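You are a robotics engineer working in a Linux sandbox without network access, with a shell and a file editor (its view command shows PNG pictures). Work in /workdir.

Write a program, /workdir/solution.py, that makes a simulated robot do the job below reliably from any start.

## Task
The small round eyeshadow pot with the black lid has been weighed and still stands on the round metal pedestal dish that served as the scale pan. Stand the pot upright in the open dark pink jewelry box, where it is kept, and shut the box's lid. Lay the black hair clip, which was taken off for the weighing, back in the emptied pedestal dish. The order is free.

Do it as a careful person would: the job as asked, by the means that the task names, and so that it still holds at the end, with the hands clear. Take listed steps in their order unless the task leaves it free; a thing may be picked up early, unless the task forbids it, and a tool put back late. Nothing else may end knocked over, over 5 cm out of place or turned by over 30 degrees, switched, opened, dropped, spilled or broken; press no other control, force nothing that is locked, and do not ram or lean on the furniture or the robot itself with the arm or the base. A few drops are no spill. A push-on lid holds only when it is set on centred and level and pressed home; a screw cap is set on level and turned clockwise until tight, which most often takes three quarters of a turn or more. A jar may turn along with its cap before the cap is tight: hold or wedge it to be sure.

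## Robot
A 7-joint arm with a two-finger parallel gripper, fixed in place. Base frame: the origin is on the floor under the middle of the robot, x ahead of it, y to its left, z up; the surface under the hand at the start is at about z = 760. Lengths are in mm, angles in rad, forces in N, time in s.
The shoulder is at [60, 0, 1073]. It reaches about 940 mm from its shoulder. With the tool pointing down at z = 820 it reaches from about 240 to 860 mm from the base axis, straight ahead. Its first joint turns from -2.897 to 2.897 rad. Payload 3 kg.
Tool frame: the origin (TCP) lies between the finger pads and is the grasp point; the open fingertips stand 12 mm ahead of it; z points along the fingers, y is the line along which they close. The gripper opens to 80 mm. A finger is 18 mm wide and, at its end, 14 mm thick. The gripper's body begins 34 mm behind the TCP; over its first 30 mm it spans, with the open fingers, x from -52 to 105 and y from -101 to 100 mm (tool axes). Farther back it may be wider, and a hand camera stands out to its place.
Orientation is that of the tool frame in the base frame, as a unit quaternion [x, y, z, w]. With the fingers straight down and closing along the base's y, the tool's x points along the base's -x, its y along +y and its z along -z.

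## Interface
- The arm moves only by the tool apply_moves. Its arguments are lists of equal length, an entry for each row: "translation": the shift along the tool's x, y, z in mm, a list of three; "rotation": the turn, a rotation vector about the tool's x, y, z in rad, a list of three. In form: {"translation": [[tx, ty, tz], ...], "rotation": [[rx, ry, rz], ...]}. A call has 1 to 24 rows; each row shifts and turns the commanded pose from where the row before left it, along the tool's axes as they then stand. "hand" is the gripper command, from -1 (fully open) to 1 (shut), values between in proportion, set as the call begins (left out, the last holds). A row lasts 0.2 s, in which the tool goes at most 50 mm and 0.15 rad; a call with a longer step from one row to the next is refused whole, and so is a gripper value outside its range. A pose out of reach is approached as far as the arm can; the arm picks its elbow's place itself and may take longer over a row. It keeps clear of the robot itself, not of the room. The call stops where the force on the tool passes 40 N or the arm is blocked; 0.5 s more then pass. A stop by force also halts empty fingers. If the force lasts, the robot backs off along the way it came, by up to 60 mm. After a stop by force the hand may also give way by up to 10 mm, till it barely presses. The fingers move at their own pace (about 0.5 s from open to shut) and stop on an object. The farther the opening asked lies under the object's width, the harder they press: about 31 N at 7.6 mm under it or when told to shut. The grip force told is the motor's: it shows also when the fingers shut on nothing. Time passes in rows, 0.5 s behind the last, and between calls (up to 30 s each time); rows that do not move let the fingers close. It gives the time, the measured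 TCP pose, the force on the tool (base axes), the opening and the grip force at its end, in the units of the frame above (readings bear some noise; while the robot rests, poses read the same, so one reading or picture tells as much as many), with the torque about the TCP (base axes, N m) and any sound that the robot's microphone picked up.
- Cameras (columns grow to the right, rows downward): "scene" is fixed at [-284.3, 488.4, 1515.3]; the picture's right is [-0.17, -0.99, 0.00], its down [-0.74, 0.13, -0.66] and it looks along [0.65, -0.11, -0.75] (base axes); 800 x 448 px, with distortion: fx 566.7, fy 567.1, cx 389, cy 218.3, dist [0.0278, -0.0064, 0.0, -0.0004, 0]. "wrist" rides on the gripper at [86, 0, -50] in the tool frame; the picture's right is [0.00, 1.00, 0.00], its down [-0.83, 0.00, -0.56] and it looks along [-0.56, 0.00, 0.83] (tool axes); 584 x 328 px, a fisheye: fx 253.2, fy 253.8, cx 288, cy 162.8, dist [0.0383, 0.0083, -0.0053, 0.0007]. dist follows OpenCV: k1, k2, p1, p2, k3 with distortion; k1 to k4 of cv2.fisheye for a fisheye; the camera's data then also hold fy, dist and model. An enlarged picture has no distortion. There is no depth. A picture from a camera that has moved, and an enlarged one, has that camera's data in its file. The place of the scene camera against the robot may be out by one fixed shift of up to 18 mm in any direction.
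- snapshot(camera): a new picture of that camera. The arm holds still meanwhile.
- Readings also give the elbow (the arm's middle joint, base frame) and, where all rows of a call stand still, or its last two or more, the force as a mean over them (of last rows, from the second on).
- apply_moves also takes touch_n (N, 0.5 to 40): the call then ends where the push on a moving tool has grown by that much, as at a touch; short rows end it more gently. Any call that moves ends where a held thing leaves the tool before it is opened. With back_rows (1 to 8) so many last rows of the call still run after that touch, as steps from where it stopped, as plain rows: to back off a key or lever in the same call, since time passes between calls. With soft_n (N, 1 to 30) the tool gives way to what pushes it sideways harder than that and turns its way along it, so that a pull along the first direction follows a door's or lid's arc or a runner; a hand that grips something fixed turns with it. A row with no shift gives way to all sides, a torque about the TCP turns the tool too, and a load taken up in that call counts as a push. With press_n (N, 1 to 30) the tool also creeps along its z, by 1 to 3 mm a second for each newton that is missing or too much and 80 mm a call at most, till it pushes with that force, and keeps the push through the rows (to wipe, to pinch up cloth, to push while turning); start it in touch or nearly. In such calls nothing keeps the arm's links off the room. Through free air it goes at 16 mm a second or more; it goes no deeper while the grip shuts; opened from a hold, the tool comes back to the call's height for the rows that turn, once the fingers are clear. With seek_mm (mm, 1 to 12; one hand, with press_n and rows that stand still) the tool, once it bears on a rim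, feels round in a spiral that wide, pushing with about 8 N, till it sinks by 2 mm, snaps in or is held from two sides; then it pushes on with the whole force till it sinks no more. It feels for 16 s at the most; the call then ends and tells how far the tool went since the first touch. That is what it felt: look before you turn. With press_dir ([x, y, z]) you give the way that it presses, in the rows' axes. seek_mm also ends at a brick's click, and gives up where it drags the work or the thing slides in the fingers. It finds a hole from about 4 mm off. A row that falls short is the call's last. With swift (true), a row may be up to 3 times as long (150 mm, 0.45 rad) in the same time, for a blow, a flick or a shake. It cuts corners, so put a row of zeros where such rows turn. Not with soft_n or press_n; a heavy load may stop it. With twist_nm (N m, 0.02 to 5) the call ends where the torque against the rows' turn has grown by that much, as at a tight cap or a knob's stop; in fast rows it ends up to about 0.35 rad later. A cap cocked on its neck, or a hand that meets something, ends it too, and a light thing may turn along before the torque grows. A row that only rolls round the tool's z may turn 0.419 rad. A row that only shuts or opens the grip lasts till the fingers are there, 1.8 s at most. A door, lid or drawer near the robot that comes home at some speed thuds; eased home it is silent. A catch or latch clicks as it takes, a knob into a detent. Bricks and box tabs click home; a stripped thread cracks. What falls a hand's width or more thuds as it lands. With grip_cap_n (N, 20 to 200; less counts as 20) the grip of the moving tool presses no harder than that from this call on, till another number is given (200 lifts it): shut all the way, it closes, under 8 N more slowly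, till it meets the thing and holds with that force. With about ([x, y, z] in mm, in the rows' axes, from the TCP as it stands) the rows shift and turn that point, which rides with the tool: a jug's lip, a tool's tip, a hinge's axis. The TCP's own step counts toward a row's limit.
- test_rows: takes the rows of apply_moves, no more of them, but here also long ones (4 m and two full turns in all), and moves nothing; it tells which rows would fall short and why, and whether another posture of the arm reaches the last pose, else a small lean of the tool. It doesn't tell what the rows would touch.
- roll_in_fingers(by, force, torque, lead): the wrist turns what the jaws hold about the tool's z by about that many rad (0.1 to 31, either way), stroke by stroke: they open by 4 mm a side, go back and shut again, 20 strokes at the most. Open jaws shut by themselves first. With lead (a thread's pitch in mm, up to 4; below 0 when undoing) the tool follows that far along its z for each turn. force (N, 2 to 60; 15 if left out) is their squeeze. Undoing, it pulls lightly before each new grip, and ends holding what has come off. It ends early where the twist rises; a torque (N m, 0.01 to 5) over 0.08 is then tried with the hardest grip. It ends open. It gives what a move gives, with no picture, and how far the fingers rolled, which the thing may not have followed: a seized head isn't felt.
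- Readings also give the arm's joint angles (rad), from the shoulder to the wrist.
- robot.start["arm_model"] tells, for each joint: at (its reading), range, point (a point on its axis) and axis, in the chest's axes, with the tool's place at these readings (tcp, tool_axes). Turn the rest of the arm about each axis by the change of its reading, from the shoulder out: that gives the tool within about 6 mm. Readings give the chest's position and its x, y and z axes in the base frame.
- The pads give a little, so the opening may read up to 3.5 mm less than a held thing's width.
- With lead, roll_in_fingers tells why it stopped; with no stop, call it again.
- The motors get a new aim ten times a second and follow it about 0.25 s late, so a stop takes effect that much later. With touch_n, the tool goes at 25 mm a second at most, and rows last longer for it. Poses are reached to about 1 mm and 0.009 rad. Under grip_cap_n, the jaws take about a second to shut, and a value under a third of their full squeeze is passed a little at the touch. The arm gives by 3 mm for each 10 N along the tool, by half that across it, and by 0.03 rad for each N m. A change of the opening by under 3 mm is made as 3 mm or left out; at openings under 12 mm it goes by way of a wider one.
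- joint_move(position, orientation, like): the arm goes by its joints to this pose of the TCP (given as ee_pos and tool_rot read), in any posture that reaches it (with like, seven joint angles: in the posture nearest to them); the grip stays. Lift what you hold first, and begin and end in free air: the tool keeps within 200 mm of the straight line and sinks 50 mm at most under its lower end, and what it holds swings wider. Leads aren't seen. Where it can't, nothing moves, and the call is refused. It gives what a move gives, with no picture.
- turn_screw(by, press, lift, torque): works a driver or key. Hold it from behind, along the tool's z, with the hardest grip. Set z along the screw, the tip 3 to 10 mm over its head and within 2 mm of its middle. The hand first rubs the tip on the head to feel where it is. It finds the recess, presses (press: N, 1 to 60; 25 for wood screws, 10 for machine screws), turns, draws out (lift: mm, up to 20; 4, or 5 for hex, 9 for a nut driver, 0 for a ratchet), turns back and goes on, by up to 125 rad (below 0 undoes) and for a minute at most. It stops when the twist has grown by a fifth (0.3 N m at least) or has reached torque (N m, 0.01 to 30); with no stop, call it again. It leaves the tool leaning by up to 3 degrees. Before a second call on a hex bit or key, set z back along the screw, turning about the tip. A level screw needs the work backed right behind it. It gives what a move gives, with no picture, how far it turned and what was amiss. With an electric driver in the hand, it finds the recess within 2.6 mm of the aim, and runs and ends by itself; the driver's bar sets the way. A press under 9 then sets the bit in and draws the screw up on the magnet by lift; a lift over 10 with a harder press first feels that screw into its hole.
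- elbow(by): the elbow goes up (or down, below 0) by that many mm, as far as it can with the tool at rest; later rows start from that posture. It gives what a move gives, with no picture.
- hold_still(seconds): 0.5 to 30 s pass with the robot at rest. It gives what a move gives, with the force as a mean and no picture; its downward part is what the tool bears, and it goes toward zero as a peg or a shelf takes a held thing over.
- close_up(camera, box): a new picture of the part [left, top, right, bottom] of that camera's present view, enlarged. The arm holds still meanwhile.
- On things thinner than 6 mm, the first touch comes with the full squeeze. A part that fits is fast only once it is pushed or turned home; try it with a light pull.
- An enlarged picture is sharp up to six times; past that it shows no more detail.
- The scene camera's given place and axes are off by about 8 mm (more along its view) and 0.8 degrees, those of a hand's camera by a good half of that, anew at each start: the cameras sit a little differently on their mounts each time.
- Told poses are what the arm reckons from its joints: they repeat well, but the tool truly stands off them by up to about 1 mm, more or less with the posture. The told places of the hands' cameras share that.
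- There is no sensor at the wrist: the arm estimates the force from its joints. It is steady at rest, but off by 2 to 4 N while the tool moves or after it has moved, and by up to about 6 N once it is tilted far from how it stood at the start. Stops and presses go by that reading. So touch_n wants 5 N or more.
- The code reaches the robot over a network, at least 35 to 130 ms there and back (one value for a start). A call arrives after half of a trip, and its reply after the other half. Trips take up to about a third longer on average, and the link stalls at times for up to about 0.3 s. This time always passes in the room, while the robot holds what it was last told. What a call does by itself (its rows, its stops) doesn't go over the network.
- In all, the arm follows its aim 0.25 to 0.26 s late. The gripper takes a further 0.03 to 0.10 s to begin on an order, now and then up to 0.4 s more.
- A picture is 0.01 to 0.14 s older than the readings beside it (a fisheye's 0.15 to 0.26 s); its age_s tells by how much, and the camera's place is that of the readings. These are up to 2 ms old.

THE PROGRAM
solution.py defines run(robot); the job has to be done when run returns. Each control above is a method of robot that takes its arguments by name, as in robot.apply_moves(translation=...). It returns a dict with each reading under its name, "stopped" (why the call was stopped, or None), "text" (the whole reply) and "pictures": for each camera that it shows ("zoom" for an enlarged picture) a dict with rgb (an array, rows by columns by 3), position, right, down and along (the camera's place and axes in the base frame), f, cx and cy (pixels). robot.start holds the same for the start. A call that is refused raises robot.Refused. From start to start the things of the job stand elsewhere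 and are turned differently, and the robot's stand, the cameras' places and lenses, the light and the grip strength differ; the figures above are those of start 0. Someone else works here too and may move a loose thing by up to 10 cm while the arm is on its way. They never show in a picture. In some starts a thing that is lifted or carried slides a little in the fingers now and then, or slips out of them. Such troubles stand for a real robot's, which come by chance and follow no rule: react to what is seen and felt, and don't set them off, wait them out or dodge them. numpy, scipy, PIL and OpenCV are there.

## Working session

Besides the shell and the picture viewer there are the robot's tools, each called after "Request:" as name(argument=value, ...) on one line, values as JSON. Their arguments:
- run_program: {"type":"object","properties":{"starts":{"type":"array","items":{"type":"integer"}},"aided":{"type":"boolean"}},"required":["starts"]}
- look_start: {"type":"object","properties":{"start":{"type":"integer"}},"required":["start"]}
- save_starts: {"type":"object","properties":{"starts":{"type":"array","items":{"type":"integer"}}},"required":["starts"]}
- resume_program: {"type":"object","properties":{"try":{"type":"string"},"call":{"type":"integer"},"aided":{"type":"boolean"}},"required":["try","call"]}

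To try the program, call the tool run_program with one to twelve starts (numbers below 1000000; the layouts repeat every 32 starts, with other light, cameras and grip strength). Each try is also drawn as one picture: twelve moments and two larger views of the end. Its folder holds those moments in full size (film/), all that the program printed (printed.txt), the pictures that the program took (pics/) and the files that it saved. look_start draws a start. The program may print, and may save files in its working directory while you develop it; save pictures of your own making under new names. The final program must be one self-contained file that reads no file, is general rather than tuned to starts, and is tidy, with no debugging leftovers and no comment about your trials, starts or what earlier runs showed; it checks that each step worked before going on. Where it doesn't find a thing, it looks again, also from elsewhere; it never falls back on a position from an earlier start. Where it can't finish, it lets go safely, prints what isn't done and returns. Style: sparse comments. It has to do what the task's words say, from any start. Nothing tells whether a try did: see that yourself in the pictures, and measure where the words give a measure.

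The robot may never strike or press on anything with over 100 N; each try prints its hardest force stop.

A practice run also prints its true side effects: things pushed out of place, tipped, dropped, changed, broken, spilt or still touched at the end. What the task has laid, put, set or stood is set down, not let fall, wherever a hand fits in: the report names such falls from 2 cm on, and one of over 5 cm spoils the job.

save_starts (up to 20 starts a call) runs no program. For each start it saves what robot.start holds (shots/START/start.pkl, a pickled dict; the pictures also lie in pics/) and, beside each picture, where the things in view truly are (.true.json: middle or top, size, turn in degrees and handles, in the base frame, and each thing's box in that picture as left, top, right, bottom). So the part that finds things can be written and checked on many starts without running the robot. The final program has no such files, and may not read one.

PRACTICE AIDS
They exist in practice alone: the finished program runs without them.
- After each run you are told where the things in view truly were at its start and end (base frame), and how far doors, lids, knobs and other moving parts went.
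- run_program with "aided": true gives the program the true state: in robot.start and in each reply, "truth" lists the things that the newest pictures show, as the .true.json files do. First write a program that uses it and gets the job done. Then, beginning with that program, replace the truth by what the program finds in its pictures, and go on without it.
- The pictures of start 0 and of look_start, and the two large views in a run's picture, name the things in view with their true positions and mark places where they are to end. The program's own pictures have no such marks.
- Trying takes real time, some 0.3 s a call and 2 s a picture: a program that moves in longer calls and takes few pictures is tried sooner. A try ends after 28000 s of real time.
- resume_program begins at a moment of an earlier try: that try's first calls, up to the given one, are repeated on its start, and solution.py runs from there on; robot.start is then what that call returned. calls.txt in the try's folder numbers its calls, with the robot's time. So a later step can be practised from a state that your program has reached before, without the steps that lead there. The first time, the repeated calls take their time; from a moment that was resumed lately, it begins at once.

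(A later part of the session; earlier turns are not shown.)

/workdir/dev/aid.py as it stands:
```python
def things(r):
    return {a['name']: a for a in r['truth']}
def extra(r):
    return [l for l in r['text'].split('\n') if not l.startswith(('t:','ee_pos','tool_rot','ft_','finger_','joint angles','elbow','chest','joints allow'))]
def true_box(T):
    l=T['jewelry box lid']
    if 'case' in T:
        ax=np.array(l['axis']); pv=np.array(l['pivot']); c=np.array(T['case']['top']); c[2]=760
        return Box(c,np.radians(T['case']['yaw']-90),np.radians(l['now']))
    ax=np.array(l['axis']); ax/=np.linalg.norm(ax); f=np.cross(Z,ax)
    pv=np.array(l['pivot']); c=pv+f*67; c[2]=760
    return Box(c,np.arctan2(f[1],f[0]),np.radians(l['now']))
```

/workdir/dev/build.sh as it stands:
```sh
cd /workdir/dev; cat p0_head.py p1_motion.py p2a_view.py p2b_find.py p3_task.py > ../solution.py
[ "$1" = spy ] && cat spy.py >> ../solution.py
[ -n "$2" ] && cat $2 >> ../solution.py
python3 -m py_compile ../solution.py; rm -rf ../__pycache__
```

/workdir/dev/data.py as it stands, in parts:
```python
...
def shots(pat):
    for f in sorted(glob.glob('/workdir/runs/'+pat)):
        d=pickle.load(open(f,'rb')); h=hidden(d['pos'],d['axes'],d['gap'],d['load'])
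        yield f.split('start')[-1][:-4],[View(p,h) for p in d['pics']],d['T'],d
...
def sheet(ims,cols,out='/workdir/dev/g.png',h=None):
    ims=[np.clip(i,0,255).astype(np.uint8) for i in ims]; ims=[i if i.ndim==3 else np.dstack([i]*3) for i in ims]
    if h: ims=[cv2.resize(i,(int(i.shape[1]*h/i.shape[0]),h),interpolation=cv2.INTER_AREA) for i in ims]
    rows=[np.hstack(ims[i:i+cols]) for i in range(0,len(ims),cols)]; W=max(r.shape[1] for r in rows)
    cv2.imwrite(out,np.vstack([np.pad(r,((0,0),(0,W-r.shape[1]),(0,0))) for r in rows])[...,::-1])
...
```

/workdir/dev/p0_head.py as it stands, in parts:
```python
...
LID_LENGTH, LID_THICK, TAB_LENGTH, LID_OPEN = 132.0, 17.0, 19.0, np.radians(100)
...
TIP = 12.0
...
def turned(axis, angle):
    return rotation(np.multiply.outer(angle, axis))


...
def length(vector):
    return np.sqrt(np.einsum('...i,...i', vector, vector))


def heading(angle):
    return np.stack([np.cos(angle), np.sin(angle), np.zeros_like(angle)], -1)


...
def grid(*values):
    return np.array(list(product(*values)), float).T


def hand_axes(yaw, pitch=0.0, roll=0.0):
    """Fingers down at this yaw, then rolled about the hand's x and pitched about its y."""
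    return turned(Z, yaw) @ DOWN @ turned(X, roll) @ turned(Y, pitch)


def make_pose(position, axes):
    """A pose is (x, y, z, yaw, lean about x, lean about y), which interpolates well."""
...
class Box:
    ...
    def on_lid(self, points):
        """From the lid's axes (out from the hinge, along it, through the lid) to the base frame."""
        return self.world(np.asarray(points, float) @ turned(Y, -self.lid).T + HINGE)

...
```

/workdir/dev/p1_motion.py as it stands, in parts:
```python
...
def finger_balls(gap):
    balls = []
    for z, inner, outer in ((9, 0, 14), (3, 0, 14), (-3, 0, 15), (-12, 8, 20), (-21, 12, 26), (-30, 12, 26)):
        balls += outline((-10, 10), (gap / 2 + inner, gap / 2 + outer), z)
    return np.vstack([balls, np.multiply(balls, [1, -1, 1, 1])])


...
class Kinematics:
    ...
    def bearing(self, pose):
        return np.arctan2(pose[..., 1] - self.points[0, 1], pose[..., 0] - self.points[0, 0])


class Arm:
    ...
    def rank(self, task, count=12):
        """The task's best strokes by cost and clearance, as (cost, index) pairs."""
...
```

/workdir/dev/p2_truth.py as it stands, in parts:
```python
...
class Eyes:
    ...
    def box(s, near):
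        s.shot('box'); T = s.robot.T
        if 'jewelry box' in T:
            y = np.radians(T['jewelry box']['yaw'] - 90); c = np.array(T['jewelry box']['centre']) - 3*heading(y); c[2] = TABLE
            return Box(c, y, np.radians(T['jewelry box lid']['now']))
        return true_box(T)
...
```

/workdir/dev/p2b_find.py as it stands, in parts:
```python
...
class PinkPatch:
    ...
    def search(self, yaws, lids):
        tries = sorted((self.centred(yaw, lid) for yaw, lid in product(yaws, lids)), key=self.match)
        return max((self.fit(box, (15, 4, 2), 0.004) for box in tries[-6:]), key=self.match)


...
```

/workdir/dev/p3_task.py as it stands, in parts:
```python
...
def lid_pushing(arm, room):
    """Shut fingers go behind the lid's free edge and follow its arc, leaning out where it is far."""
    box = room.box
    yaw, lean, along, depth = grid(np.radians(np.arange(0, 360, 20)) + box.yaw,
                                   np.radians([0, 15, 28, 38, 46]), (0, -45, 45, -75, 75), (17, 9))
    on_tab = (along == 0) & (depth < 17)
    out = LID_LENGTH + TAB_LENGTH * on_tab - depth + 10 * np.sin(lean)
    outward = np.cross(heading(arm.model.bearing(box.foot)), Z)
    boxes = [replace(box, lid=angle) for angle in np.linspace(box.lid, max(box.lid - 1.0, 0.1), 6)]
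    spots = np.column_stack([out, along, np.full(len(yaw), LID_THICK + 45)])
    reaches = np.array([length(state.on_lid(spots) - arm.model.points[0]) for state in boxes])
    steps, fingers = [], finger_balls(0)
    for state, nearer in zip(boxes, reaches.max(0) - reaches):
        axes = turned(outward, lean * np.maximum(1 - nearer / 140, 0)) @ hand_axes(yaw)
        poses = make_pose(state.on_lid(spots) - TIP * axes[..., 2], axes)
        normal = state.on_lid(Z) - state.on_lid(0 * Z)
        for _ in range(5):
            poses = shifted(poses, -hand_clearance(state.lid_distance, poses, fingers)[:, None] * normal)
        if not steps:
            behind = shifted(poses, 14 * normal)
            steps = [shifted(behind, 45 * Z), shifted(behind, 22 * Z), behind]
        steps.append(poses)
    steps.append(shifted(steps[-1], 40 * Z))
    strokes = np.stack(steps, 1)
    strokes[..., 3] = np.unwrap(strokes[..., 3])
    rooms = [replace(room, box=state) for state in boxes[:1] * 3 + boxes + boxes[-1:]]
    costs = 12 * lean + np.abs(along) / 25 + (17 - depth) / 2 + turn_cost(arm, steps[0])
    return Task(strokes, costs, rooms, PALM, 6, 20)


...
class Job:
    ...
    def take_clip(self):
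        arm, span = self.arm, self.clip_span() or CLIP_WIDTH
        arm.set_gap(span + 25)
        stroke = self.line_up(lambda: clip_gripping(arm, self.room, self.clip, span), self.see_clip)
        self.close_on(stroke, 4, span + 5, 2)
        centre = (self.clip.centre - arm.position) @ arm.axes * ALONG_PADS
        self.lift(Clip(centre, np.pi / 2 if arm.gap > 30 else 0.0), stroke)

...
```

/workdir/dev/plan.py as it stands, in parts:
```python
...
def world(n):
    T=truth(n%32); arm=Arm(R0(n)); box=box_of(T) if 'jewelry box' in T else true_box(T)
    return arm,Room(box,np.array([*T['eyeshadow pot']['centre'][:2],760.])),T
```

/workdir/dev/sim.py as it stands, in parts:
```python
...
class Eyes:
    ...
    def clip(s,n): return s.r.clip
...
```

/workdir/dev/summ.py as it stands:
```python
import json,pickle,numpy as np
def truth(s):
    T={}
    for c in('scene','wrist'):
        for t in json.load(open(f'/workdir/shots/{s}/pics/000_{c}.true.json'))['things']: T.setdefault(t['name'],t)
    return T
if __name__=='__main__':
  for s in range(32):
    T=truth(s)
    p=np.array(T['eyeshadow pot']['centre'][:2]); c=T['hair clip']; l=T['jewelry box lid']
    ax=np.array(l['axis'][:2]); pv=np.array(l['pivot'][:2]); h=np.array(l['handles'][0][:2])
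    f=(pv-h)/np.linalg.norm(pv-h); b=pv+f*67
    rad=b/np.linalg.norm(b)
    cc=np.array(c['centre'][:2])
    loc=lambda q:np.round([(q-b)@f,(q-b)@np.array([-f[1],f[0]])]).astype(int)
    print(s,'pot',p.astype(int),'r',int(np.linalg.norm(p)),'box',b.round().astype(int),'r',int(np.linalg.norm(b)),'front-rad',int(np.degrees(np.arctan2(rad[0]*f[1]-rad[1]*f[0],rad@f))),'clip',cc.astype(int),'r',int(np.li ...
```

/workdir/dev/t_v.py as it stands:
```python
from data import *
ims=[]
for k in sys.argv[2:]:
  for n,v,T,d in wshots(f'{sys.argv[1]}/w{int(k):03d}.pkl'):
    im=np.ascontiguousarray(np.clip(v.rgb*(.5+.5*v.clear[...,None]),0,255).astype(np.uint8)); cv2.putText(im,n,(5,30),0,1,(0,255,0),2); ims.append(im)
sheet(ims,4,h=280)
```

```bash
cd /workdir; for s in 31 25; do echo "== $s"; grep -e TRUE -e TROUBLE -e close_on -e lower -e thud -e limit runs/031_start$s/log.txt | cut -c1-110 | sed 's/^\[[0-9]* t[0-9]*\] //' | awk '{printf "%s | ", $0} /TRUE/{print ""}' | sed 's/ at \[[^]]*\] \[[^]]*\]//g; s/ f \[[^]]*\]//g' | cut -c1-420; done
```

```text
== 31
survey TROUBLE the arm stopped on its way (out of reach) | lower short 0.1 gap 59.1 | close_on 43.7 z 860.1 | lower short 0.0 gap 43.7 | lower short 0.6 gap 35.9 | close_on 9.9 z 773.5 | lower short 0.1 gap 9.9 | TRUE [480.0, 431.0, 838.0] 0 [480. 425. 760.] | 
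lower short 0.6 gap 36.3 | close_on 9.9 z 846.8 | lower short -0.2 gap 9.9 | TRUE [479.0, 428.0, 838.0] 0 [481. 425. 760.] | 
lower short 0.6 gap 35.9 | close_on 10.1 z 847.3 | lower short 0.4 gap 10.1 | TRUE [480.0, 427.0, 838.0] 0 [480. 425. 760.] | 
lower short 0.3 gap 36.1 | close_on 9.9 z 847.3 | lower short 0.3 gap 9.9 | TRUE [481.0, 431.0, 838.0] 0 [481. 425. 760.] | 
lower short 0.6 gap 36.1 | close_on 9.9 z 846.6 | lower short -0.3 gap 9.9 | TRUE [483.0, 431.0, 838.0] 0 [483. 428. 760.] | 
== 25
lower short -0.4 gap 59.2 | close_on 44.2 z 859.6 | lower short -0.3 gap 44.2 | lower short 0.4 gap 36.0 | close_on 9.9 z 773.6 | lower short -0.3 gap 9.9 | TRUE [418.0, 412.0, 838.0] 0 [420. 413. 760.] | 
lower short 0.5 gap 36.0 | close_on 9.9 z 847.3 | lower short 1.8 gap 6.8 | TRUE [420.0, 413.0, 838.0] 0 [420. 413. 760.] | 
lower short 0.5 gap 35.7 | close_on 9.9 z 847.3 | lower short 0.1 gap 9.9 | TRUE [419.0, 413.0, 838.0] 0 [420. 413. 760.] | 
lower short 0.5 gap 36.0 | close_on 9.9 z 847.5 | lower short 0.0 gap 9.9 | TRUE [419.0, 413.0, 838.0] 0 [420. 413. 760.] | 
lower short 0.5 gap 36.0 | close_on 9.9 z 847.7 | lower short 0.0 gap 9.9 | TRUE [420.0, 413.0, 838.0] 0 [420. 413. 760.] | 
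```

```bash
cd /workdir/dev; sed -i 's/self.close_on(stroke, 4, span + 5, 2)/self.close_on(stroke, 4, span + 5, spare=4)/' p3_task.py; bash build.sh spy
```

```text
(no output)
```

Request:
run_program(starts=[163,179,183,185,187,189,190,191,160,161])

```text
start 163: the program ran to its end; ended at 174 s after 96 calls; force stops 0; side effects: none; picture: runs/032_start163/film.png
truly, at the start (base frame, mm): eyeshadow pot middle [496.0, 410.0, 844.0], turned -45.0 degrees; case top [358.0, 513.0, 765.0], turned -141.0 degrees; jewelry box lid middle [413.0, 446.0, 910.0], turned to 100.0 degrees (shut 0.0, open 100.0); hair clip middle [128.0, 545.0, 764.0], turned 4.0 degrees; clip stand top [496.0, 410.0, 834.0], turned -45.0 degrees; jewelry box middle [356.0, 515.0, 802.0], turned -141.0 degrees; eyeshadow pot lid middle [496.0, 410.0, 854.0], turned -45.0 degrees; black hair clip arm middle [128.0, 545.0, 766.0], turned to -0.0 degrees (shut 0.0, open 24.0); pedestal dish middle [496.0, 410.0, 807.0], turned -45.0 degrees
truly, at the end (base frame, mm): jewelry box lid middle [358.0, 513.0, 854.0], turned to -0.0 degrees (shut 0.0, open 100.0); hair clip middle [493.0, 410.0, 838.0], turned 3.0 degrees; clip stand top [496.0, 410.0, 834.0], turned -45.0 degrees; black hair clip arm middle [493.0, 410.0, 840.0], turned to -0.0 degrees (shut 0.0, open 24.0); pedestal dish middle [496.0, 410.0, 807.0], turned -45.0 degrees; jewelry box middle [356.0, 515.0, 802.0], turned -141.0 degrees; mirror head middle [773.0, 610.0, 1088.0], turned to -0.0 degrees (shut 0.0, open 180.0); mirror light knob middle [730.0, 560.0, 790.0], turned to 0.0 degrees (shut 0.0, open 120.0); bangle middle [559.0, 657.0, 765.0], turned -45.0 degrees; paper tissue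 middle [766.0, 460.0, 762.0], its own corners [[679.0, 465.0, 762.0], [723.0, 382.0, 760.0], [856.0, 452.0, 760.0], [807.0, 539.0, 760.0]], 100% lying open; swatch card middle [760.0, 322.0, 760.0], turned -39.0 degrees; makeup mirror middle [773.0, 610.0, 929.0], turned -45.0 degrees
truly, parts that move: jewelry box lid turns from 0 (shut) to 100 (open) degrees: 100 at the start, -0 to 100 on the way, -0 at the end; black hair clip arm turns from 0 (shut) to 24 (open) degrees: -0 at the start, -0 to -0 on the way, -0 at the end; mirror head turns from 0 (shut) to 180 (open) degrees: -0 at the start, -0 to -0 on the way, -0 at the end; mirror light knob turns from 0 (shut) to 120 (open) degrees: 0 at the start, 0 to 0 on the way, 0 at the end; palette lid turns from 0 (shut) to 135 (open) degrees: -0 at the start, -0 to -0 on the way, -0 at the end; gold hair clip arm turns from 0 (shut) to 24 (open) degrees: -0 at the start, -0 to -0 on the way, -0 at the end; face powder compact lid turns from 0 (shut) to 130 (open) degrees: -0 at the start, -0 to -0 on the way, -0 at the end
lay_clip: the clip is not where it was

start 179: the program ran to its end; ended at 215 s after 104 calls; force stops 0; side effects: none; picture: runs/032_start179/film.png
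truly, at the start (base frame, mm): eyeshadow pot middle [512.0, 90.0, 844.0], turned -90.0 degrees; case top [470.0, 620.0, 765.0], turned 170.0 degrees; jewelry box lid middle [455.0, 535.0, 910.0], turned to 100.0 degrees (shut 0.0, open 100.0); hair clip middle [495.0, 322.0, 764.0], turned 109.0 degrees; clip stand top [512.0, 90.0, 834.0], turned -90.0 degrees
truly, at the end (base frame, mm): case top [470.0, 620.0, 765.0], turned 170.0 degrees; jewelry box lid middle [470.0, 620.0, 854.0], turned to -0.0 degrees (shut 0.0, open 100.0); hair clip middle [510.0, 91.0, 838.0], turned -179.0 degrees; clip stand top [512.0, 90.0, 834.0], turned -90.0 degrees; black hair clip arm middle [510.0, 91.0, 840.0], turned to -0.0 degrees (shut 0.0, open 24.0); pedestal dish middle [512.0, 90.0, 807.0], turned -90.0 degrees; bangle middle [732.0, 220.0, 765.0], turned -90.0 degrees; mirror head middle [878.0, -66.0, 1088.0], turned to -0.0 degrees (shut 0.0, open 180.0); mirror light knob middle [812.0, -71.0, 790.0], turned to 0.0 degrees (shut 0.0, open 120.0)
truly, parts that move: jewelry box lid turns from 0 (shut) to 100 (open) degrees: 100 at the start, -0 to 100 on the way, -0 at the end; black hair clip arm turns from 0 (shut) to 24 (open) degrees: -0 at the start, -0 to -0 on the way, -0 at the end; mirror head turns from 0 (shut) to 180 (open) degrees: -0 at the start, -0 to -0 on the way, -0 at the end; mirror light knob turns from 0 (shut) to 120 (open) degrees: 0 at the start, 0 to 0 on the way, 0 at the end; gold hair clip arm turns from 0 (shut) to 24 (open) degrees: -0 at the start, -0 to -0 on the way, -0 at the end; silver hair clip arm turns from 0 (shut) to 24 (open) degrees: -0 at the start, -0 to -0 on the way, -0 at the end
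lay_clip: the fingers did not get hold of the thing
lay_clip: the thing slipped out of the fingers

start 183: the program ran to its end; ended at 136 s after 74 calls; force stops 0; side effects: none; picture: runs/032_start183/film.png
truly, at the start (base frame, mm): eyeshadow pot middle [531.0, 374.0, 844.0], turned -45.0 degrees; case top [390.0, 612.0, 765.0], turned -56.0 degrees; jewelry box lid middle [461.0, 661.0, 910.0], turned to 100.0 degrees (shut 0.0, open 100.0); hair clip middle [289.0, 387.0, 764.0], turned 17.0 degrees; clip stand top [531.0, 374.0, 834.0], turned -45.0 degrees; black hair clip arm middle [289.0, 387.0, 766.0], turned to -0.0 degrees (shut 0.0, open 24.0); eyeshadow pot lid middle [531.0, 374.0, 854.0], turned -45.0 degrees
truly, at the end (base frame, mm): jewelry box lid middle [389.0, 612.0, 854.0], turned to -0.0 degrees (shut 0.0, open 100.0); hair clip middle [529.0, 375.0, 838.0], turned 1.0 degrees; clip stand top [531.0, 374.0, 834.0], turned -45.0 degrees; black hair clip arm middle [529.0, 375.0, 840.0], turned to -0.0 degrees (shut 0.0, open 24.0); pedestal dish middle [531.0, 374.0, 807.0], turned -45.0 degrees; mirror head middle [809.0, 574.0, 1088.0], turned to -0.0 degrees (shut 0.0, open 180.0); jewelry box middle [387.0, 610.0, 802.0], turned -56.0 degrees; bangle middle [595.0, 622.0, 765.0], turned -45.0 degrees; mirror light knob middle [766.0, 524.0, 790.0], turned to 0.0 degrees (shut 0.0, open 120.0); paper tissue middle [802.0, 425.0, 762.0], its own corners [[715.0, 429.0, 762.0], [758.0, 346.0, 760.0], [891.0, 416.0, 760.0], [843.0, 503.0, 760.0]], 100% lying open; swatch card middle [795.0, 287.0, 760.0], turned -39.0 degrees; makeup mirror middle [809.0, 574.0, 929.0], turned -45.0 degrees
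truly, parts that move: jewelry box lid turns from 0 (shut) to 100 (open) degrees: 100 at the start, -0 to 100 on the way, -0 at the end; black hair clip arm turns from 0 (shut) to 24 (open) degrees: -0 at the start, -0 to -0 on the way, -0 at the end; mirror head turns from 0 (shut) to 180 (open) degrees: -0 at the start, -0 to -0 on the way, -0 at the end; mirror light knob turns from 0 (shut) to 120 (open) degrees: 0 at the start, 0 to 0 on the way, 0 at the end; gold hair clip arm turns from 0 (shut) to 24 (open) degrees: -0 at the start, -0 to -0 on the way, -0 at the end; palette lid turns from 0 (shut) to 135 (open) degrees: -0 at the start, -0 to -0 on the way, -0 at the end

start 185: the program ran to its end; ended at 154 s after 81 calls; force stops 0; side effects: none; picture: runs/032_start185/film.png
truly, at the start (base frame, mm): eyeshadow pot middle [420.0, 414.0, 844.0], turned -45.0 degrees; case top [72.0, 593.0, 765.0], turned 168.0 degrees; jewelry box lid middle [54.0, 508.0, 910.0], turned to 100.0 degrees (shut 0.0, open 100.0); hair clip middle [259.0, 414.0, 764.0], turned -135.0 degrees; clip stand top [420.0, 414.0, 834.0], turned -45.0 degrees; eyeshadow pot lid middle [420.0, 414.0, 854.0], turned -45.0 degrees; pedestal dish middle [420.0, 414.0, 807.0], turned -45.0 degrees
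truly, at the end (base frame, mm): jewelry box lid middle [72.0, 593.0, 854.0], turned to -0.0 degrees (shut 0.0, open 100.0); hair clip middle [418.0, 412.0, 838.0], turned -135.0 degrees; clip stand top [420.0, 414.0, 834.0], turned -45.0 degrees; black hair clip arm middle [418.0, 412.0, 840.0], turned to -0.0 degrees (shut 0.0, open 24.0); pedestal dish middle [420.0, 414.0, 807.0], turned -45.0 degrees; mirror head middle [738.0, 574.0, 1088.0], turned to -0.0 degrees (shut 0.0, open 180.0); bangle middle [484.0, 662.0, 765.0], turned -45.0 degrees; mirror light knob middle [695.0, 524.0, 790.0], turned to 0.0 degrees (shut 0.0, open 120.0); paper tissue middle [731.0, 425.0, 762.0], its own corners [[644.0, 429.0, 762.0], [688.0, 346.0, 760.0], [820.0, 416.0, 760.0], [772.0, 503.0, 760.0]], 100% lying open; makeup mirror middle [738.0, 574.0, 929.0], turned -45.0 degrees; swatch card middle [725.0, 287.0, 760.0], turned -39.0 degrees
truly, parts that move: jewelry box lid turns from 0 (shut) to 100 (open) degrees: 100 at the start, -0 to 100 on the way, -0 at the end; black hair clip arm turns from 0 (shut) to 24 (open) degrees: -0 at the start, -0 to -0 on the way, -0 at the end; mirror head turns from 0 (shut) to 180 (open) degrees: -0 at the start, -0 to -0 on the way, -0 at the end; mirror light knob turns from 0 (shut) to 120 (open) degrees: 0 at the start, 0 to 0 on the way, 0 at the end; palette lid turns from 0 (shut) to 135 (open) degrees: -0 at the start, -0 to -0 on the way, -0 at the end

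start 187: the program ran to its end; ended at 213 s after 105 calls; force stops 0; side effects: none; picture: runs/032_start187/film.png
truly, at the start (base frame, mm): eyeshadow pot middle [392.0, 449.0, 844.0], turned -45.0 degrees; case top [34.0, 759.0, 765.0], turned 8.0 degrees; jewelry box lid middle [21.0, 845.0, 910.0], turned to 100.0 degrees (shut 0.0, open 100.0); hair clip middle [375.0, 318.0, 764.0], turned -101.0 degrees; clip stand top [392.0, 449.0, 834.0], turned -45.0 degrees; eyeshadow pot lid middle [392.0, 449.0, 854.0], turned -45.0 degrees; black hair clip arm middle [375.0, 318.0, 766.0], turned to -0.0 degrees (shut 0.0, open 24.0); pedestal dish middle [392.0, 449.0, 807.0], turned -45.0 degrees
truly, at the end (base frame, mm): jewelry box lid middle [34.0, 759.0, 854.0], turned to -0.0 degrees (shut 0.0, open 100.0); hair clip middle [393.0, 447.0, 838.0], turned -86.0 degrees; clip stand top [392.0, 449.0, 834.0], turned -45.0 degrees; black hair clip arm middle [393.0, 447.0, 840.0], turned to -0.0 degrees (shut 0.0, open 24.0); pedestal dish middle [392.0, 449.0, 807.0], turned -45.0 degrees; bangle middle [456.0, 697.0, 765.0], turned -45.0 degrees; mirror head middle [773.0, 610.0, 1088.0], turned to -0.0 degrees (shut 0.0, open 180.0); mirror light knob middle [730.0, 560.0, 790.0], turned to 0.0 degrees (shut 0.0, open 120.0)
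truly, parts that move: jewelry box lid turns from 0 (shut) to 100 (open) degrees: 100 at the start, -0 to 100 on the way, -0 at the end; black hair clip arm turns from 0 (shut) to 24 (open) degrees: -0 at the start, -0 to -0 on the way, -0 at the end; mirror head turns from 0 (shut) to 180 (open) degrees: -0 at the start, -0 to -0 on the way, -0 at the end; mirror light knob turns from 0 (shut) to 120 (open) degrees: 0 at the start, 0 to 0 on the way, 0 at the end

start 189: the program ran to its end; ended at 153 s after 77 calls; force stops 0; side effects: none; picture: runs/032_start189/film.png
truly, at the start (base frame, mm): eyeshadow pot middle [492.0, 413.0, 844.0], turned -45.0 degrees; case top [99.0, 790.0, 765.0], turned 117.0 degrees; jewelry box lid middle [22.0, 751.0, 910.0], turned to 100.0 degrees (shut 0.0, open 100.0); hair clip middle [323.0, 349.0, 764.0], turned 149.0 degrees; clip stand top [492.0, 413.0, 834.0], turned -45.0 degrees; eyeshadow pot lid middle [492.0, 413.0, 854.0], turned -45.0 degrees; pedestal dish middle [492.0, 413.0, 807.0], turned -45.0 degrees; black hair clip arm middle [323.0, 349.0, 766.0], turned to -0.0 degrees (shut 0.0, open 24.0)
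truly, at the end (base frame, mm): jewelry box lid middle [100.0, 790.0, 854.0], turned to -0.0 degrees (shut 0.0, open 100.0); hair clip middle [494.0, 411.0, 838.0], turned 133.0 degrees; clip stand top [492.0, 413.0, 834.0], turned -45.0 degrees; black hair clip arm middle [494.0, 411.0, 840.0], turned to -0.0 degrees (shut 0.0, open 24.0); pedestal dish middle [492.0, 413.0, 807.0], turned -45.0 degrees; mirror head middle [773.0, 610.0, 1088.0], turned to -0.0 degrees (shut 0.0, open 180.0); mirror light knob middle [730.0, 560.0, 790.0], turned to 0.0 degrees (shut 0.0, open 120.0); bangle middle [556.0, 661.0, 765.0], turned -45.0 degrees; paper tissue middle [766.0, 460.0, 762.0], its own corners [[679.0, 465.0, 762.0], [723.0, 382.0, 760.0], [856.0, 452.0, 760.0], [807.0, 539.0, 760.0]], 100% lying open; swatch card middle [760.0, 322.0, 760.0], turned -39.0 degrees; makeup mirror middle [773.0, 610.0, 929.0], turned -45.0 degrees
truly, parts that move: jewelry box lid turns from 0 (shut) to 100 (open) degrees: 100 at the start, -0 to 100 on the way, -0 at the end; black hair clip arm turns from 0 (shut) to 24 (open) degrees: -0 at the start, -0 to -0 on the way, -0 at the end; mirror head turns from 0 (shut) to 180 (open) degrees: -0 at the start, -0 to -0 on the way, -0 at the end; mirror light knob turns from 0 (shut) to 120 (open) degrees: 0 at the start, 0 to 0 on the way, 0 at the end; palette lid turns from 0 (shut) to 135 (open) degrees: -0 at the start, -0 to -0 on the way, -0 at the end

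start 190: the program ran to its end; ended at 172 s after 88 calls; force stops 0; side effects: none; picture: runs/032_start190/film.png
truly, at the start (base frame, mm): eyeshadow pot middle [607.0, 90.0, 844.0], turned -90.0 degrees; case top [559.0, 598.0, 765.0], turned -142.0 degrees; jewelry box lid middle [613.0, 530.0, 910.0], turned to 100.0 degrees (shut 0.0, open 100.0); hair clip middle [533.0, 331.0, 764.0], turned -58.0 degrees; clip stand top [607.0, 90.0, 834.0], turned -90.0 degrees
truly, at the end (base frame, mm): case top [559.0, 598.0, 765.0], turned -142.0 degrees; jewelry box lid middle [559.0, 598.0, 854.0], turned to -0.0 degrees (shut 0.0, open 100.0); hair clip middle [607.0, 92.0, 838.0], turned 0.0 degrees; clip stand top [607.0, 90.0, 834.0], turned -90.0 degrees; black hair clip arm middle [607.0, 92.0, 840.0], turned to -0.0 degrees (shut 0.0, open 24.0); pedestal dish middle [607.0, 90.0, 807.0], turned -90.0 degrees; bangle middle [827.0, 220.0, 765.0], turned -90.0 degrees; mirror head middle [978.0, -66.0, 1088.0], turned to -0.0 degrees (shut 0.0, open 180.0); mirror light knob middle [912.0, -71.0, 790.0], turned to 0.0 degrees (shut 0.0, open 120.0)
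truly, parts that move: jewelry box lid turns from 0 (shut) to 100 (open) degrees: 100 at the start, -0 to 100 on the way, -0 at the end; black hair clip arm turns from 0 (shut) to 24 (open) degrees: -0 at the start, -0 to -0 on the way, -0 at the end; mirror light knob turns from 0 (shut) to 120 (open) degrees: 0 at the start, 0 to 0 on the way, 0 at the end; mirror head turns from 0 (shut) to 180 (open) degrees: -0 at the start, -0 to -0 on the way, -0 at the end
lay_clip: the fingers did not get hold of the thing

start 191: the program ran to its end; ended at 164 s after 91 calls; force stops 0; side effects: none; picture: runs/032_start191/film.png
truly, at the start (base frame, mm): eyeshadow pot middle [479.0, 426.0, 844.0], turned -45.0 degrees; case top [249.0, 742.0, 765.0], turned 36.0 degrees; jewelry box lid middle [199.0, 812.0, 910.0], turned to 100.0 degrees (shut 0.0, open 100.0); hair clip middle [400.0, 538.0, 764.0], turned -57.0 degrees; clip stand top [479.0, 426.0, 834.0], turned -45.0 degrees
truly, at the end (base frame, mm): case top [249.0, 742.0, 765.0], turned 36.0 degrees; jewelry box lid middle [250.0, 742.0, 854.0], turned to -0.0 degrees (shut 0.0, open 100.0); hair clip middle [477.0, 426.0, 838.0], turned 2.0 degrees; clip stand top [479.0, 426.0, 834.0], turned -45.0 degrees; black hair clip arm middle [477.0, 426.0, 840.0], turned to -0.0 degrees (shut 0.0, open 24.0); pedestal dish middle [479.0, 426.0, 807.0], turned -45.0 degrees; mirror head middle [773.0, 610.0, 1088.0], turned to -0.0 degrees (shut 0.0, open 180.0); bangle middle [543.0, 673.0, 765.0], turned -45.0 degrees; mirror light knob middle [730.0, 560.0, 790.0], turned to 0.0 degrees (shut 0.0, open 120.0); paper tissue middle [766.0, 460.0, 762.0], its own corners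 [[679.0, 465.0, 762.0], [723.0, 382.0, 760.0], [856.0, 452.0, 760.0], [807.0, 539.0, 760.0]], 100% lying open; swatch card middle [760.0, 322.0, 760.0], turned -39.0 degrees; makeup mirror middle [773.0, 610.0, 929.0], turned -45.0 degrees
truly, parts that move: jewelry box lid turns from 0 (shut) to 100 (open) degrees: 100 at the start, 0 to 100 on the way, -0 at the end; black hair clip arm turns from 0 (shut) to 24 (open) degrees: -0 at the start, -0 to -0 on the way, -0 at the end; mirror head turns from 0 (shut) to 180 (open) degrees: -0 at the start, -0 to -0 on the way, -0 at the end; mirror light knob turns from 0 (shut) to 120 (open) degrees: 0 at the start, 0 to 0 on the way, 0 at the end; gold hair clip arm turns from 0 (shut) to 24 (open) degrees: -0 at the start, -0 to -0 on the way, -0 at the end; palette lid turns from 0 (shut) to 135 (open) degrees: -0 at the start, -0 to -0 on the way, -0 at the end
lay_clip: the arm stopped on its way (stopped in row 3: the held thing left the tool; the commanded pose is now the measured one)

start 160: the program ran to its end; ended at 130 s after 75 calls; force stops 0; side effects: none; picture: runs/032_start160/film.png
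truly, at the start (base frame, mm): eyeshadow pot middle [426.0, 408.0, 844.0], turned -45.0 degrees; case top [195.0, 546.0, 765.0], turned 68.0 degrees; jewelry box lid middle [115.0, 578.0, 910.0], turned to 100.0 degrees (shut 0.0, open 100.0); hair clip middle [319.0, 291.0, 764.0], turned -162.0 degrees; clip stand top [426.0, 408.0, 834.0], turned -45.0 degrees
truly, at the end (base frame, mm): jewelry box lid middle [195.0, 546.0, 854.0], turned to -0.0 degrees (shut 0.0, open 100.0); hair clip middle [426.0, 408.0, 838.0], turned 172.0 degrees; clip stand top [426.0, 408.0, 834.0], turned -45.0 degrees; black hair clip arm middle [426.0, 408.0, 840.0], turned to -0.0 degrees (shut 0.0, open 24.0); pedestal dish middle [426.0, 408.0, 807.0], turned -45.0 degrees; mirror head middle [703.0, 610.0, 1088.0], turned to -0.0 degrees (shut 0.0, open 180.0); jewelry box middle [198.0, 545.0, 802.0], turned 68.0 degrees; mirror light knob middle [660.0, 559.0, 790.0], turned to 0.0 degrees (shut 0.0, open 120.0); bangle middle [490.0, 655.0, 765.0], turned -45.0 degrees; paper tissue middle [696.0, 460.0, 762.0], its own corners [[609.0, 464.0, 762.0], [652.0, 382.0, 760.0], [785.0, 452.0, 760.0], [737.0, 539.0, 760.0]], 100% lying open; swatch card middle [689.0, 322.0, 760.0], turned -39.0 degrees; makeup mirror middle [703.0, 610.0, 929.0], turned -45.0 degrees
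truly, parts that move: jewelry box lid turns from 0 (shut) to 100 (open) degrees: 100 at the start, -0 to 100 on the way, -0 at the end; black hair clip arm turns from 0 (shut) to 24 (open) degrees: -0 at the start, -0 to -0 on the way, -0 at the end; mirror head turns from 0 (shut) to 180 (open) degrees: -0 at the start, -0 to -0 on the way, -0 at the end; mirror light knob turns from 0 (shut) to 120 (open) degrees: 0 at the start, 0 to 0 on the way, 0 at the end

start 161: the program ran to its end; ended at 137 s after 73 calls; force stops 0; side effects: none; picture: runs/032_start161/film.png
truly, at the start (base frame, mm): eyeshadow pot middle [441.0, 426.0, 844.0], turned -45.0 degrees; case top [97.0, 718.0, 765.0], turned -42.0 degrees; jewelry box lid middle [155.0, 782.0, 910.0], turned to 100.0 degrees (shut 0.0, open 100.0); hair clip middle [421.0, 562.0, 764.0], turned -117.0 degrees; clip stand top [441.0, 426.0, 834.0], turned -45.0 degrees; jewelry box middle [95.0, 715.0, 802.0], turned -42.0 degrees
truly, at the end (base frame, mm): jewelry box lid middle [97.0, 718.0, 854.0], turned to -0.0 degrees (shut 0.0, open 100.0); hair clip middle [441.0, 427.0, 838.0], turned 138.0 degrees; clip stand top [441.0, 426.0, 834.0], turned -45.0 degrees; black hair clip arm middle [441.0, 427.0, 840.0], turned to -0.0 degrees (shut 0.0, open 24.0); pedestal dish middle [441.0, 426.0, 807.0], turned -45.0 degrees; bangle middle [504.0, 674.0, 765.0], turned -45.0 degrees; mirror head middle [809.0, 574.0, 1088.0], turned to -0.0 degrees (shut 0.0, open 180.0); mirror light knob middle [766.0, 524.0, 790.0], turned to 0.0 degrees (shut 0.0, open 120.0)
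truly, parts that move: jewelry box lid turns from 0 (shut) to 100 (open) degrees: 100 at the start, -0 to 100 on the way, -0 at the end; black hair clip arm turns from 0 (shut) to 24 (open) degrees: -0 at the start, -0 to -0 on the way, -0 at the end; mirror head turns from 0 (shut) to 180 (open) degrees: -0 at the start, -0 to -0 on the way, -0 at the end; mirror light knob turns from 0 (shut) to 120 (open) degrees: 0 at the start, 0 to 0 on the way, 0 at the end; gold hair clip arm turns from 0 (shut) to 24 (open) degrees: -0 at the start, -0 to -0 on the way, -0 at the end
```

```bash
cd /workdir; for s in 179 190; do echo "== $s"; grep -A30 'shut_lid True' runs/032_start$s/log.txt | grep -v '^call.*as was asked' | cut -c1-125 | head -24; done; echo == 187; grep -e TROUBLE -e stow_pot -e shut_lid -e lay_clip -e lower -e cpu runs/032_start187/log.txt | cut -c1-110
cat > dev/potsheet.py <<'E'
from data import *
import re
ims=[]
for r in sorted(glob.glob('/workdir/runs/'+sys.argv[1]+'_start*')):
    L=open(r+'/log.txt').read(); k=int(re.search(r'\[(\d+) t\d+\] stow_pot True',L)[1])
    f=[x for x in sorted(glob.glob(r+'/w*.pkl')) if int(x[-7:-4])<=k]
    for x in f[-2:-1]:
        d=pickle.load(open(x,'rb')); im=np.ascontiguousarray(d['pics'][0]['rgb']).astype(np.uint8); cv2.putText(im,r.split('start')[1],(5,50),0,2,(0,255,0),3); ims.append(im)
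sheet(ims,5,h=200)
E
cd dev; python3 potsheet.py 032
```

```text
== 179
[52 t121] shut_lid True
[56 t126] see_clip [496.  323.  763.5] 109
[59 t130] see_clip [495.6 322.6 763.5] 109
[61 t137] lower short 0.2 at [496.1 323.  772.2] [109.2   0.1  -0.1] gap 36.0 f [1.0, 1.4, 2.8]
[65 t144] close_on TROUBLE the fingers did not get hold of the thing
[65 t144] lay_clip TROUBLE the fingers did not get hold of the thing
[68 t149] see_dish [512.7  90.1] 71
[72 t153] see_clip [574.7 329.  763.5] 106
[75 t157] see_clip [574.  329.  763.5] 106
[77 t164] lower short 0.7 at [573.7 329.2 772.7] [106.   -0.2   0.3] gap 36.0 f [-0.4, 0.2, 1.5]
[79 t167] close_on 10.2 z 773.7
call 80 stopped in row 6: the held thing left the tool; the commanded pose is now the measured one
[80 t169] lay_clip TROUBLE the thing slipped out of the fingers
[83 t175] see_dish [513.   89.9] 72
[87 t179] see_clip [573.9 328.5 763.5] 106
[91 t188] see_clip [575.  326.  763.5] 106
[93 t195] lower short 0.8 at [575.4 325.7 772.8] [-74.2  -0.1  -0.2] gap 36.0 f [-3.0, -0.7, 3.1]
[95 t198] close_on 10.2 z 773.4
[98 t204] see_dish [512.1  90.2] 53
[100 t209] lower short 1.4 at [512.3  90.7 848.8] [ 1.  -0.1 -0. ] gap 9.6 f [-1.4, -0.3, 4.5]
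[102 t212] lay_clip False
[104 t215] see_dish [512.7  90.1] 63
[104 t215] lay_clip True
cpu 21.245457083999998 calls 104
== 190
[51 t104] shut_lid True
[55 t108] see_clip [533.7 331.8 763.5] 122
[58 t114] see_clip [533.  333.3 763.5] 123
[60 t121] lower short 0.8 at [533.  333.6 772.8] [123.3   0.2   0.3] gap 35.8 f [-0.9, 1.5, 1.9]
[64 t128] close_on TROUBLE the fingers did not get hold of the thing
[64 t128] lay_clip TROUBLE the fingers did not get hold of the thing
[67 t133] see_dish [606.8  90.7] 69
[71 t136] see_clip [549.6 247.3 763.5] 120
[75 t145] see_clip [549.9 245.6 763.5] 120
[77 t153] lower short 0.8 at [550.5 245.5 772.8] [-59.9   0.1  -0.1] gap 36.0 f [-0.3, 0.6, 0.5]
[79 t155] close_on 10.2 z 773.7
[82 t161] see_dish [606.4  90.4] 46
[84 t166] lower short 0.2 at [607.3  90.7 847.9] [ 0.5 -0.3 -0.1] gap 10.2 f [0.1, 0.9, -0.9]
[86 t169] lay_clip False
[88 t172] see_dish [607.5  91.1] 65
[88 t172] lay_clip True
cpu 13.281925593999999 calls 88
== 187
[24 t45] lower short -0.1 at [393.8 449.5 859.9] [40.  0.  0.] gap 58.8 f [-0.4, 0.7, -0.7]
[30 t61] lower short -0.4 at [ 70.7 763.5 796.2] [ 98.3   2.6 -17.8] gap 44.0 f [0.2, 0.2, -0.3]
[32 t65] stow_pot False
[35 t69] stow_pot True
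[44 t93] shut_lid False
[53 t115] shut_lid False
[62 t137] shut_lid False
[71 t159] shut_lid False
[78 t170] lower short 4.6 at [ 39.9 710.7 878.6] [68.  -0.  -0.2] gap 0.0 f [0.7, 0.2, 1.9]
[84 t178] shut_lid True
[94 t195] lower short 0.1 at [374.6 318.3 772.1] [79.1 -0.2  0.3] gap 35.9 f [-0.9, 0.0, -0.8]
[101 t207] lower short 0.1 at [393.2 447.6 847.3] [94.   0.3  0. ] gap 10.0 f [-0.6, 0.0, 0.6]
[103 t210] lay_clip False
[105 t213] lay_clip True
cpu 20.685926578 calls 105
```

View /workdir/dev/g.png

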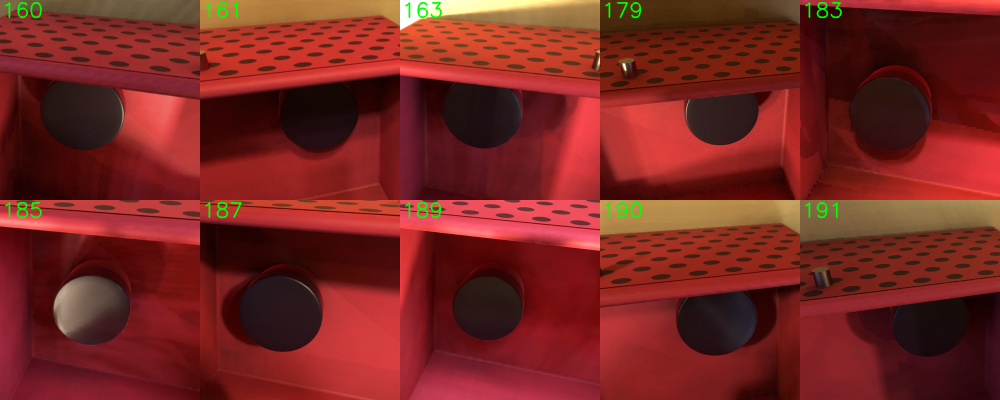

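```bash
cd /workdir; sed -n '/stow_pot True/,/shut_lid True/p' runs/032_start187/log.txt | cut -c1-150; grep -E '^(4[0-4]|49|5[0-3]|6[7-9]|7[01]) ' runs/032_start187/joints.txt | cut -c1-130; cd dev; python3 t_v.py 032_start187 37 39 46 48 55 64 73 76
```

```text
[35 t69] stow_pot True
[38 t72] box_from True [ 33.9 757.8] 278.1 lid 100
[40 t78] check_box None [ 33.9 757.8] 278.1 lid 100
[44 t93] shut_lid False
[47 t96] box_from True [ 35.7 758.4] 278.3 lid 92
[49 t100] check_box None [ 35.7 758.4] 278.3 lid 92
[53 t115] shut_lid False
[56 t118] box_from True [ 35.5 758.3] 278.2 lid 84
[58 t122] check_box None [ 35.5 758.3] 278.2 lid 84
[62 t137] shut_lid False
[65 t140] box_from True [ 33.1 757.7] 278.0 lid 75
[67 t145] check_box None [ 33.1 757.7] 278.0 lid 75
[71 t159] shut_lid False
[74 t162] box_from True [ 33.2 756.8] 278.1 lid 4
[76 t166] check_box None [ 33.2 756.8] 278.1 lid 4
call 78 stopped in row 4: the force on the tool changed by as much as was asked; the commanded pose now lies on the ro
[78 t170] lower short 4.6 at [ 39.9 710.7 878.6] [68.  -0.  -0.2] gap 0.0 f [0.7, 0.2, 1.9]
call 82 heard: click
[84 t178] shut_lid True
41 [1.391, 1.009, 0.396, 1.005, -0.524, 0.538, 0.143] [14.8, 886.3, 993.6] [0.716, -0.618, -0.221, -0.237] [83.9, 309.0, 1177.0] 0
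42 [1.25, 0.721, 0.489, 1.349, -0.344, 1.145, 0.056] [38.0, 731.1, 972.9] [0.757, -0.653, -0.005, -0.003] [105.9, 262.2, 1262.1] 0
43 [1.243, 0.674, 0.503, 1.326, -0.323, 1.218, 0.044] [39.0, 725.6, 1010.0] [0.757, -0.653, -0.003, 0.0] [104.1, 253.1, 1275.0] 0.
44 [1.243, 0.667, 0.504, 1.309, -0.318, 1.243, 0.04] [39.3, 725.3, 1021.6] [0.757, -0.653, -0.003, 0.0] [103.2, 252.0, 1276.9] 0.0
50 [1.382, 0.97, 0.426, 0.979, -0.466, 0.778, 0.089] [20.4, 864.6, 1001.3] [0.734, -0.635, -0.162, -0.177] [83.9, 303.9, 1189.0] 0
51 [1.22, 0.675, 0.49, 1.454, -0.333, 1.093, 0.056] [42.8, 713.8, 961.1] [0.756, -0.654, -0.002, 0.0] [110.9, 251.8, 1273.9] 0.0
52 [1.216, 0.641, 0.501, 1.422, -0.316, 1.155, 0.045] [43.2, 713.4, 994.0] [0.756, -0.654, -0.002, 0.0] [107.8, 245.2, 1283.0] 0.0
53 [1.218, 0.614, 0.511, 1.37, -0.3, 1.232, 0.035] [42.8, 713.6, 1030.7] [0.756, -0.654, -0.002, 0.001] [104.9, 240.1, 1290.2] 0.0
68 [1.299, 0.881, 0.346, 1.166, -0.333, 0.656, 0.658] [95.4, 846.7, 983.8] [-0.472, 0.848, 0.214, 0.112] [112.1, 290.0, 1213.9] 0.
69 [1.213, 0.696, 0.363, 1.487, -0.278, 0.927, 0.632] [112.5, 727.5, 928.7] [-0.486, 0.873, 0.036, 0.019] [124.2, 256.0, 1266.1] 0
70 [1.208, 0.665, 0.372, 1.471, -0.265, 0.974, 0.625] [112.6, 727.5, 954.8] [-0.486, 0.873, 0.036, 0.019] [122.8, 248.8, 1274.2] 0
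71 [1.204, 0.609, 0.389, 1.407, -0.239, 1.091, 0.609] [112.5, 728.0, 1014.4] [-0.486, 0.873, 0.036, 0.019] [118.2, 237.9, 1288.9] 
```

View /workdir/runs/032_start187/film.png

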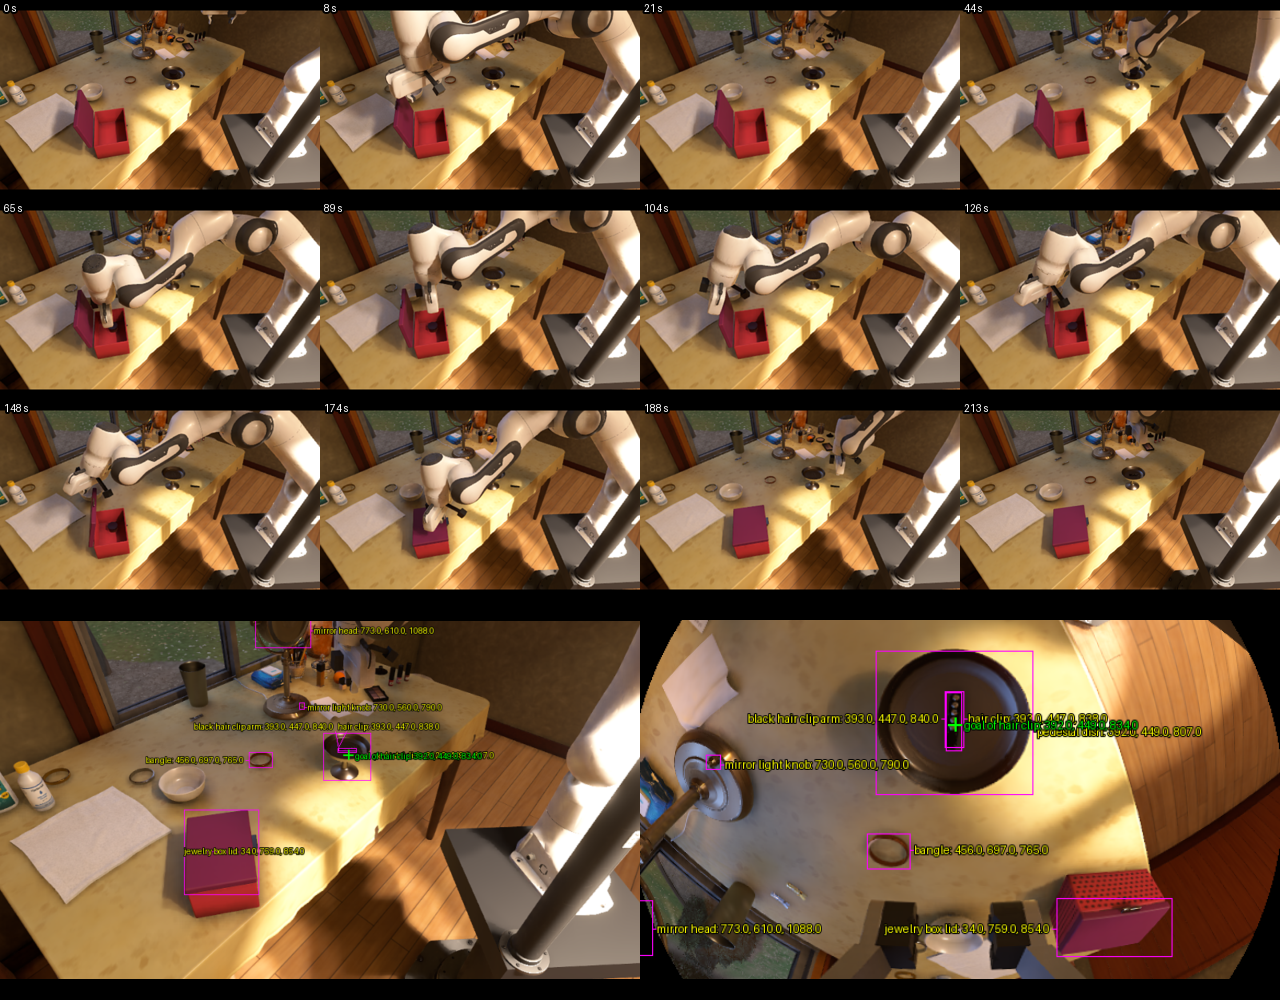

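```bash
cd /workdir/dev; cat plan.py; python3 - <<'E'
s=open('p3_task.py').read()
old=s[s.index("    on_tab = (along == 0) & (depth < 17)\n"):s.index("        normal = state.on_lid(Z)")]
new='''    on_tab = (along == 0) & (depth < 17)
    spots = np.column_stack([LID_LENGTH + TAB_LENGTH * on_tab - depth, along, np.full(len(yaw), LID_THICK + 45)])
    outward = np.cross(heading(arm.model.bearing(box.foot)), Z)
    boxes = [replace(box, lid=angle) for angle in np.linspace(box.lid, max(box.lid - 1.0, 0.1), 6)]
    reaches = np.array([length(state.on_lid(spots) - arm.model.points[0]) for state in boxes])
    leans = lean * np.maximum(1 - (reaches.max(0) - reaches) / 140, 0)
    steps, fingers = [], finger_balls(0)
    for state, leaning in zip(boxes, leans):
        axes = turned(outward, leaning) @ hand_axes(yaw)
        tips = state.on_lid(spots + np.outer(10 * np.sin(leaning + state.lid - np.pi / 2).clip(0), X))
        poses = make_pose(tips - TIP * axes[..., 2], axes)
'''
open('p3_new.py','w').write(s.replace(old,new))
E
cat > t_lid.py <<'E'
from plan import *
def one(n):
    o=f'{n}'
    for f in ('p3_task.py','p3_new.py'):
        exec(open(f).read(),globals())
        arm,room=world(n)[:2]; arm.gap=0
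        t=lid_pushing(arm,room); b=arm.rank(t)
        yaw,lean,along,depth=grid(np.arange(0,360,20),[0,15,28,38,46],(0,-45,45,-75,75),(17,9))
        i=b[0][1]; o+=f' | c{b[0][0]:.0f} lean{lean[i]:.0f} al{along[i]:.0f} d{depth[i]:.0f}'
    return o
from multiprocessing import Pool
with Pool(2) as p: print('\n'.join(p.map(one,range(32))))
E
python3 t_lid.py
```

```text
from data import *
exec(open('/workdir/dev/p3_task.py').read())
np.set_printoptions(suppress=True,linewidth=180,precision=1)
class R0:
    def __init__(s,n): s.start=pickle.load(open(f'/workdir/shots/{n%32}/start.pkl','rb'))
def world(n):
    T=truth(n%32); arm=Arm(R0(n)); box=box_of(T) if 'jewelry box' in T else true_box(T)
    return arm,Room(box,np.array([*T['eyeshadow pot']['centre'][:2],760.])),T
0 | c4 lean0 al75 d17 | c4 lean0 al-75 d17
1 | c9 lean15 al75 d17 | c9 lean15 al75 d17
2 | c4 lean0 al75 d17 | c3 lean0 al75 d17
3 | c3 lean0 al-75 d17 | c3 lean0 al-75 d17
4 | c4 lean0 al75 d17 | c4 lean0 al75 d17
5 | c3 lean0 al75 d17 | c3 lean0 al-75 d17
6 | c4 lean0 al-75 d17 | c4 lean0 al-75 d17
7 | c11 lean28 al0 d9 | c11 lean28 al0 d9
8 | c3 lean0 al-75 d17 | c3 lean0 al-75 d17
9 | c4 lean0 al-75 d17 | c4 lean0 al-75 d17
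10 | c3 lean0 al75 d17 | c3 lean0 al75 d17
11 | c5 lean0 al-75 d17 | c5 lean0 al75 d17
12 | c3 lean0 al75 d17 | c3 lean0 al75 d17
13 | c5 lean0 al-75 d17 | c5 lean0 al-75 d17
14 | c7 lean15 al0 d9 | c7 lean15 al0 d9
15 | c3 lean0 al-75 d17 | c3 lean0 al-75 d17
16 | c3 lean0 al75 d17 | c3 lean0 al75 d17
17 | c3 lean0 al75 d17 | c3 lean0 al75 d17
18 | c4 lean0 al75 d17 | c4 lean0 al75 d17
19 | c3 lean0 al75 d17 | c3 lean0 al75 d17
20 | c4 lean0 al-75 d17 | c4 lean0 al-75 d17
21 | c4 lean0 al-75 d17 | c4 lean0 al-75 d17
22 | c4 lean0 al75 d17 | c4 lean0 al75 d17
23 | c7 lean15 al0 d9 | c7 lean15 al0 d9
24 | c3 lean0 al75 d17 | c3 lean0 al75 d17
25 | c3 lean0 al-75 d17 | c3 lean0 al-75 d17
26 | c4 lean0 al75 d17 | c3 lean0 al75 d17
27 | c17 lean38 al0 d9 | c16 lean38 al0 d9
28 | c4 lean0 al-75 d17 | c4 lean0 al-75 d17
29 | c7 lean0 al-75 d17 | c6 lean0 al-75 d17
30 | c3 lean0 al75 d17 | c3 lean0 al75 d17
31 | c8 lean15 al-75 d17 | c7 lean15 al-75 d17
```

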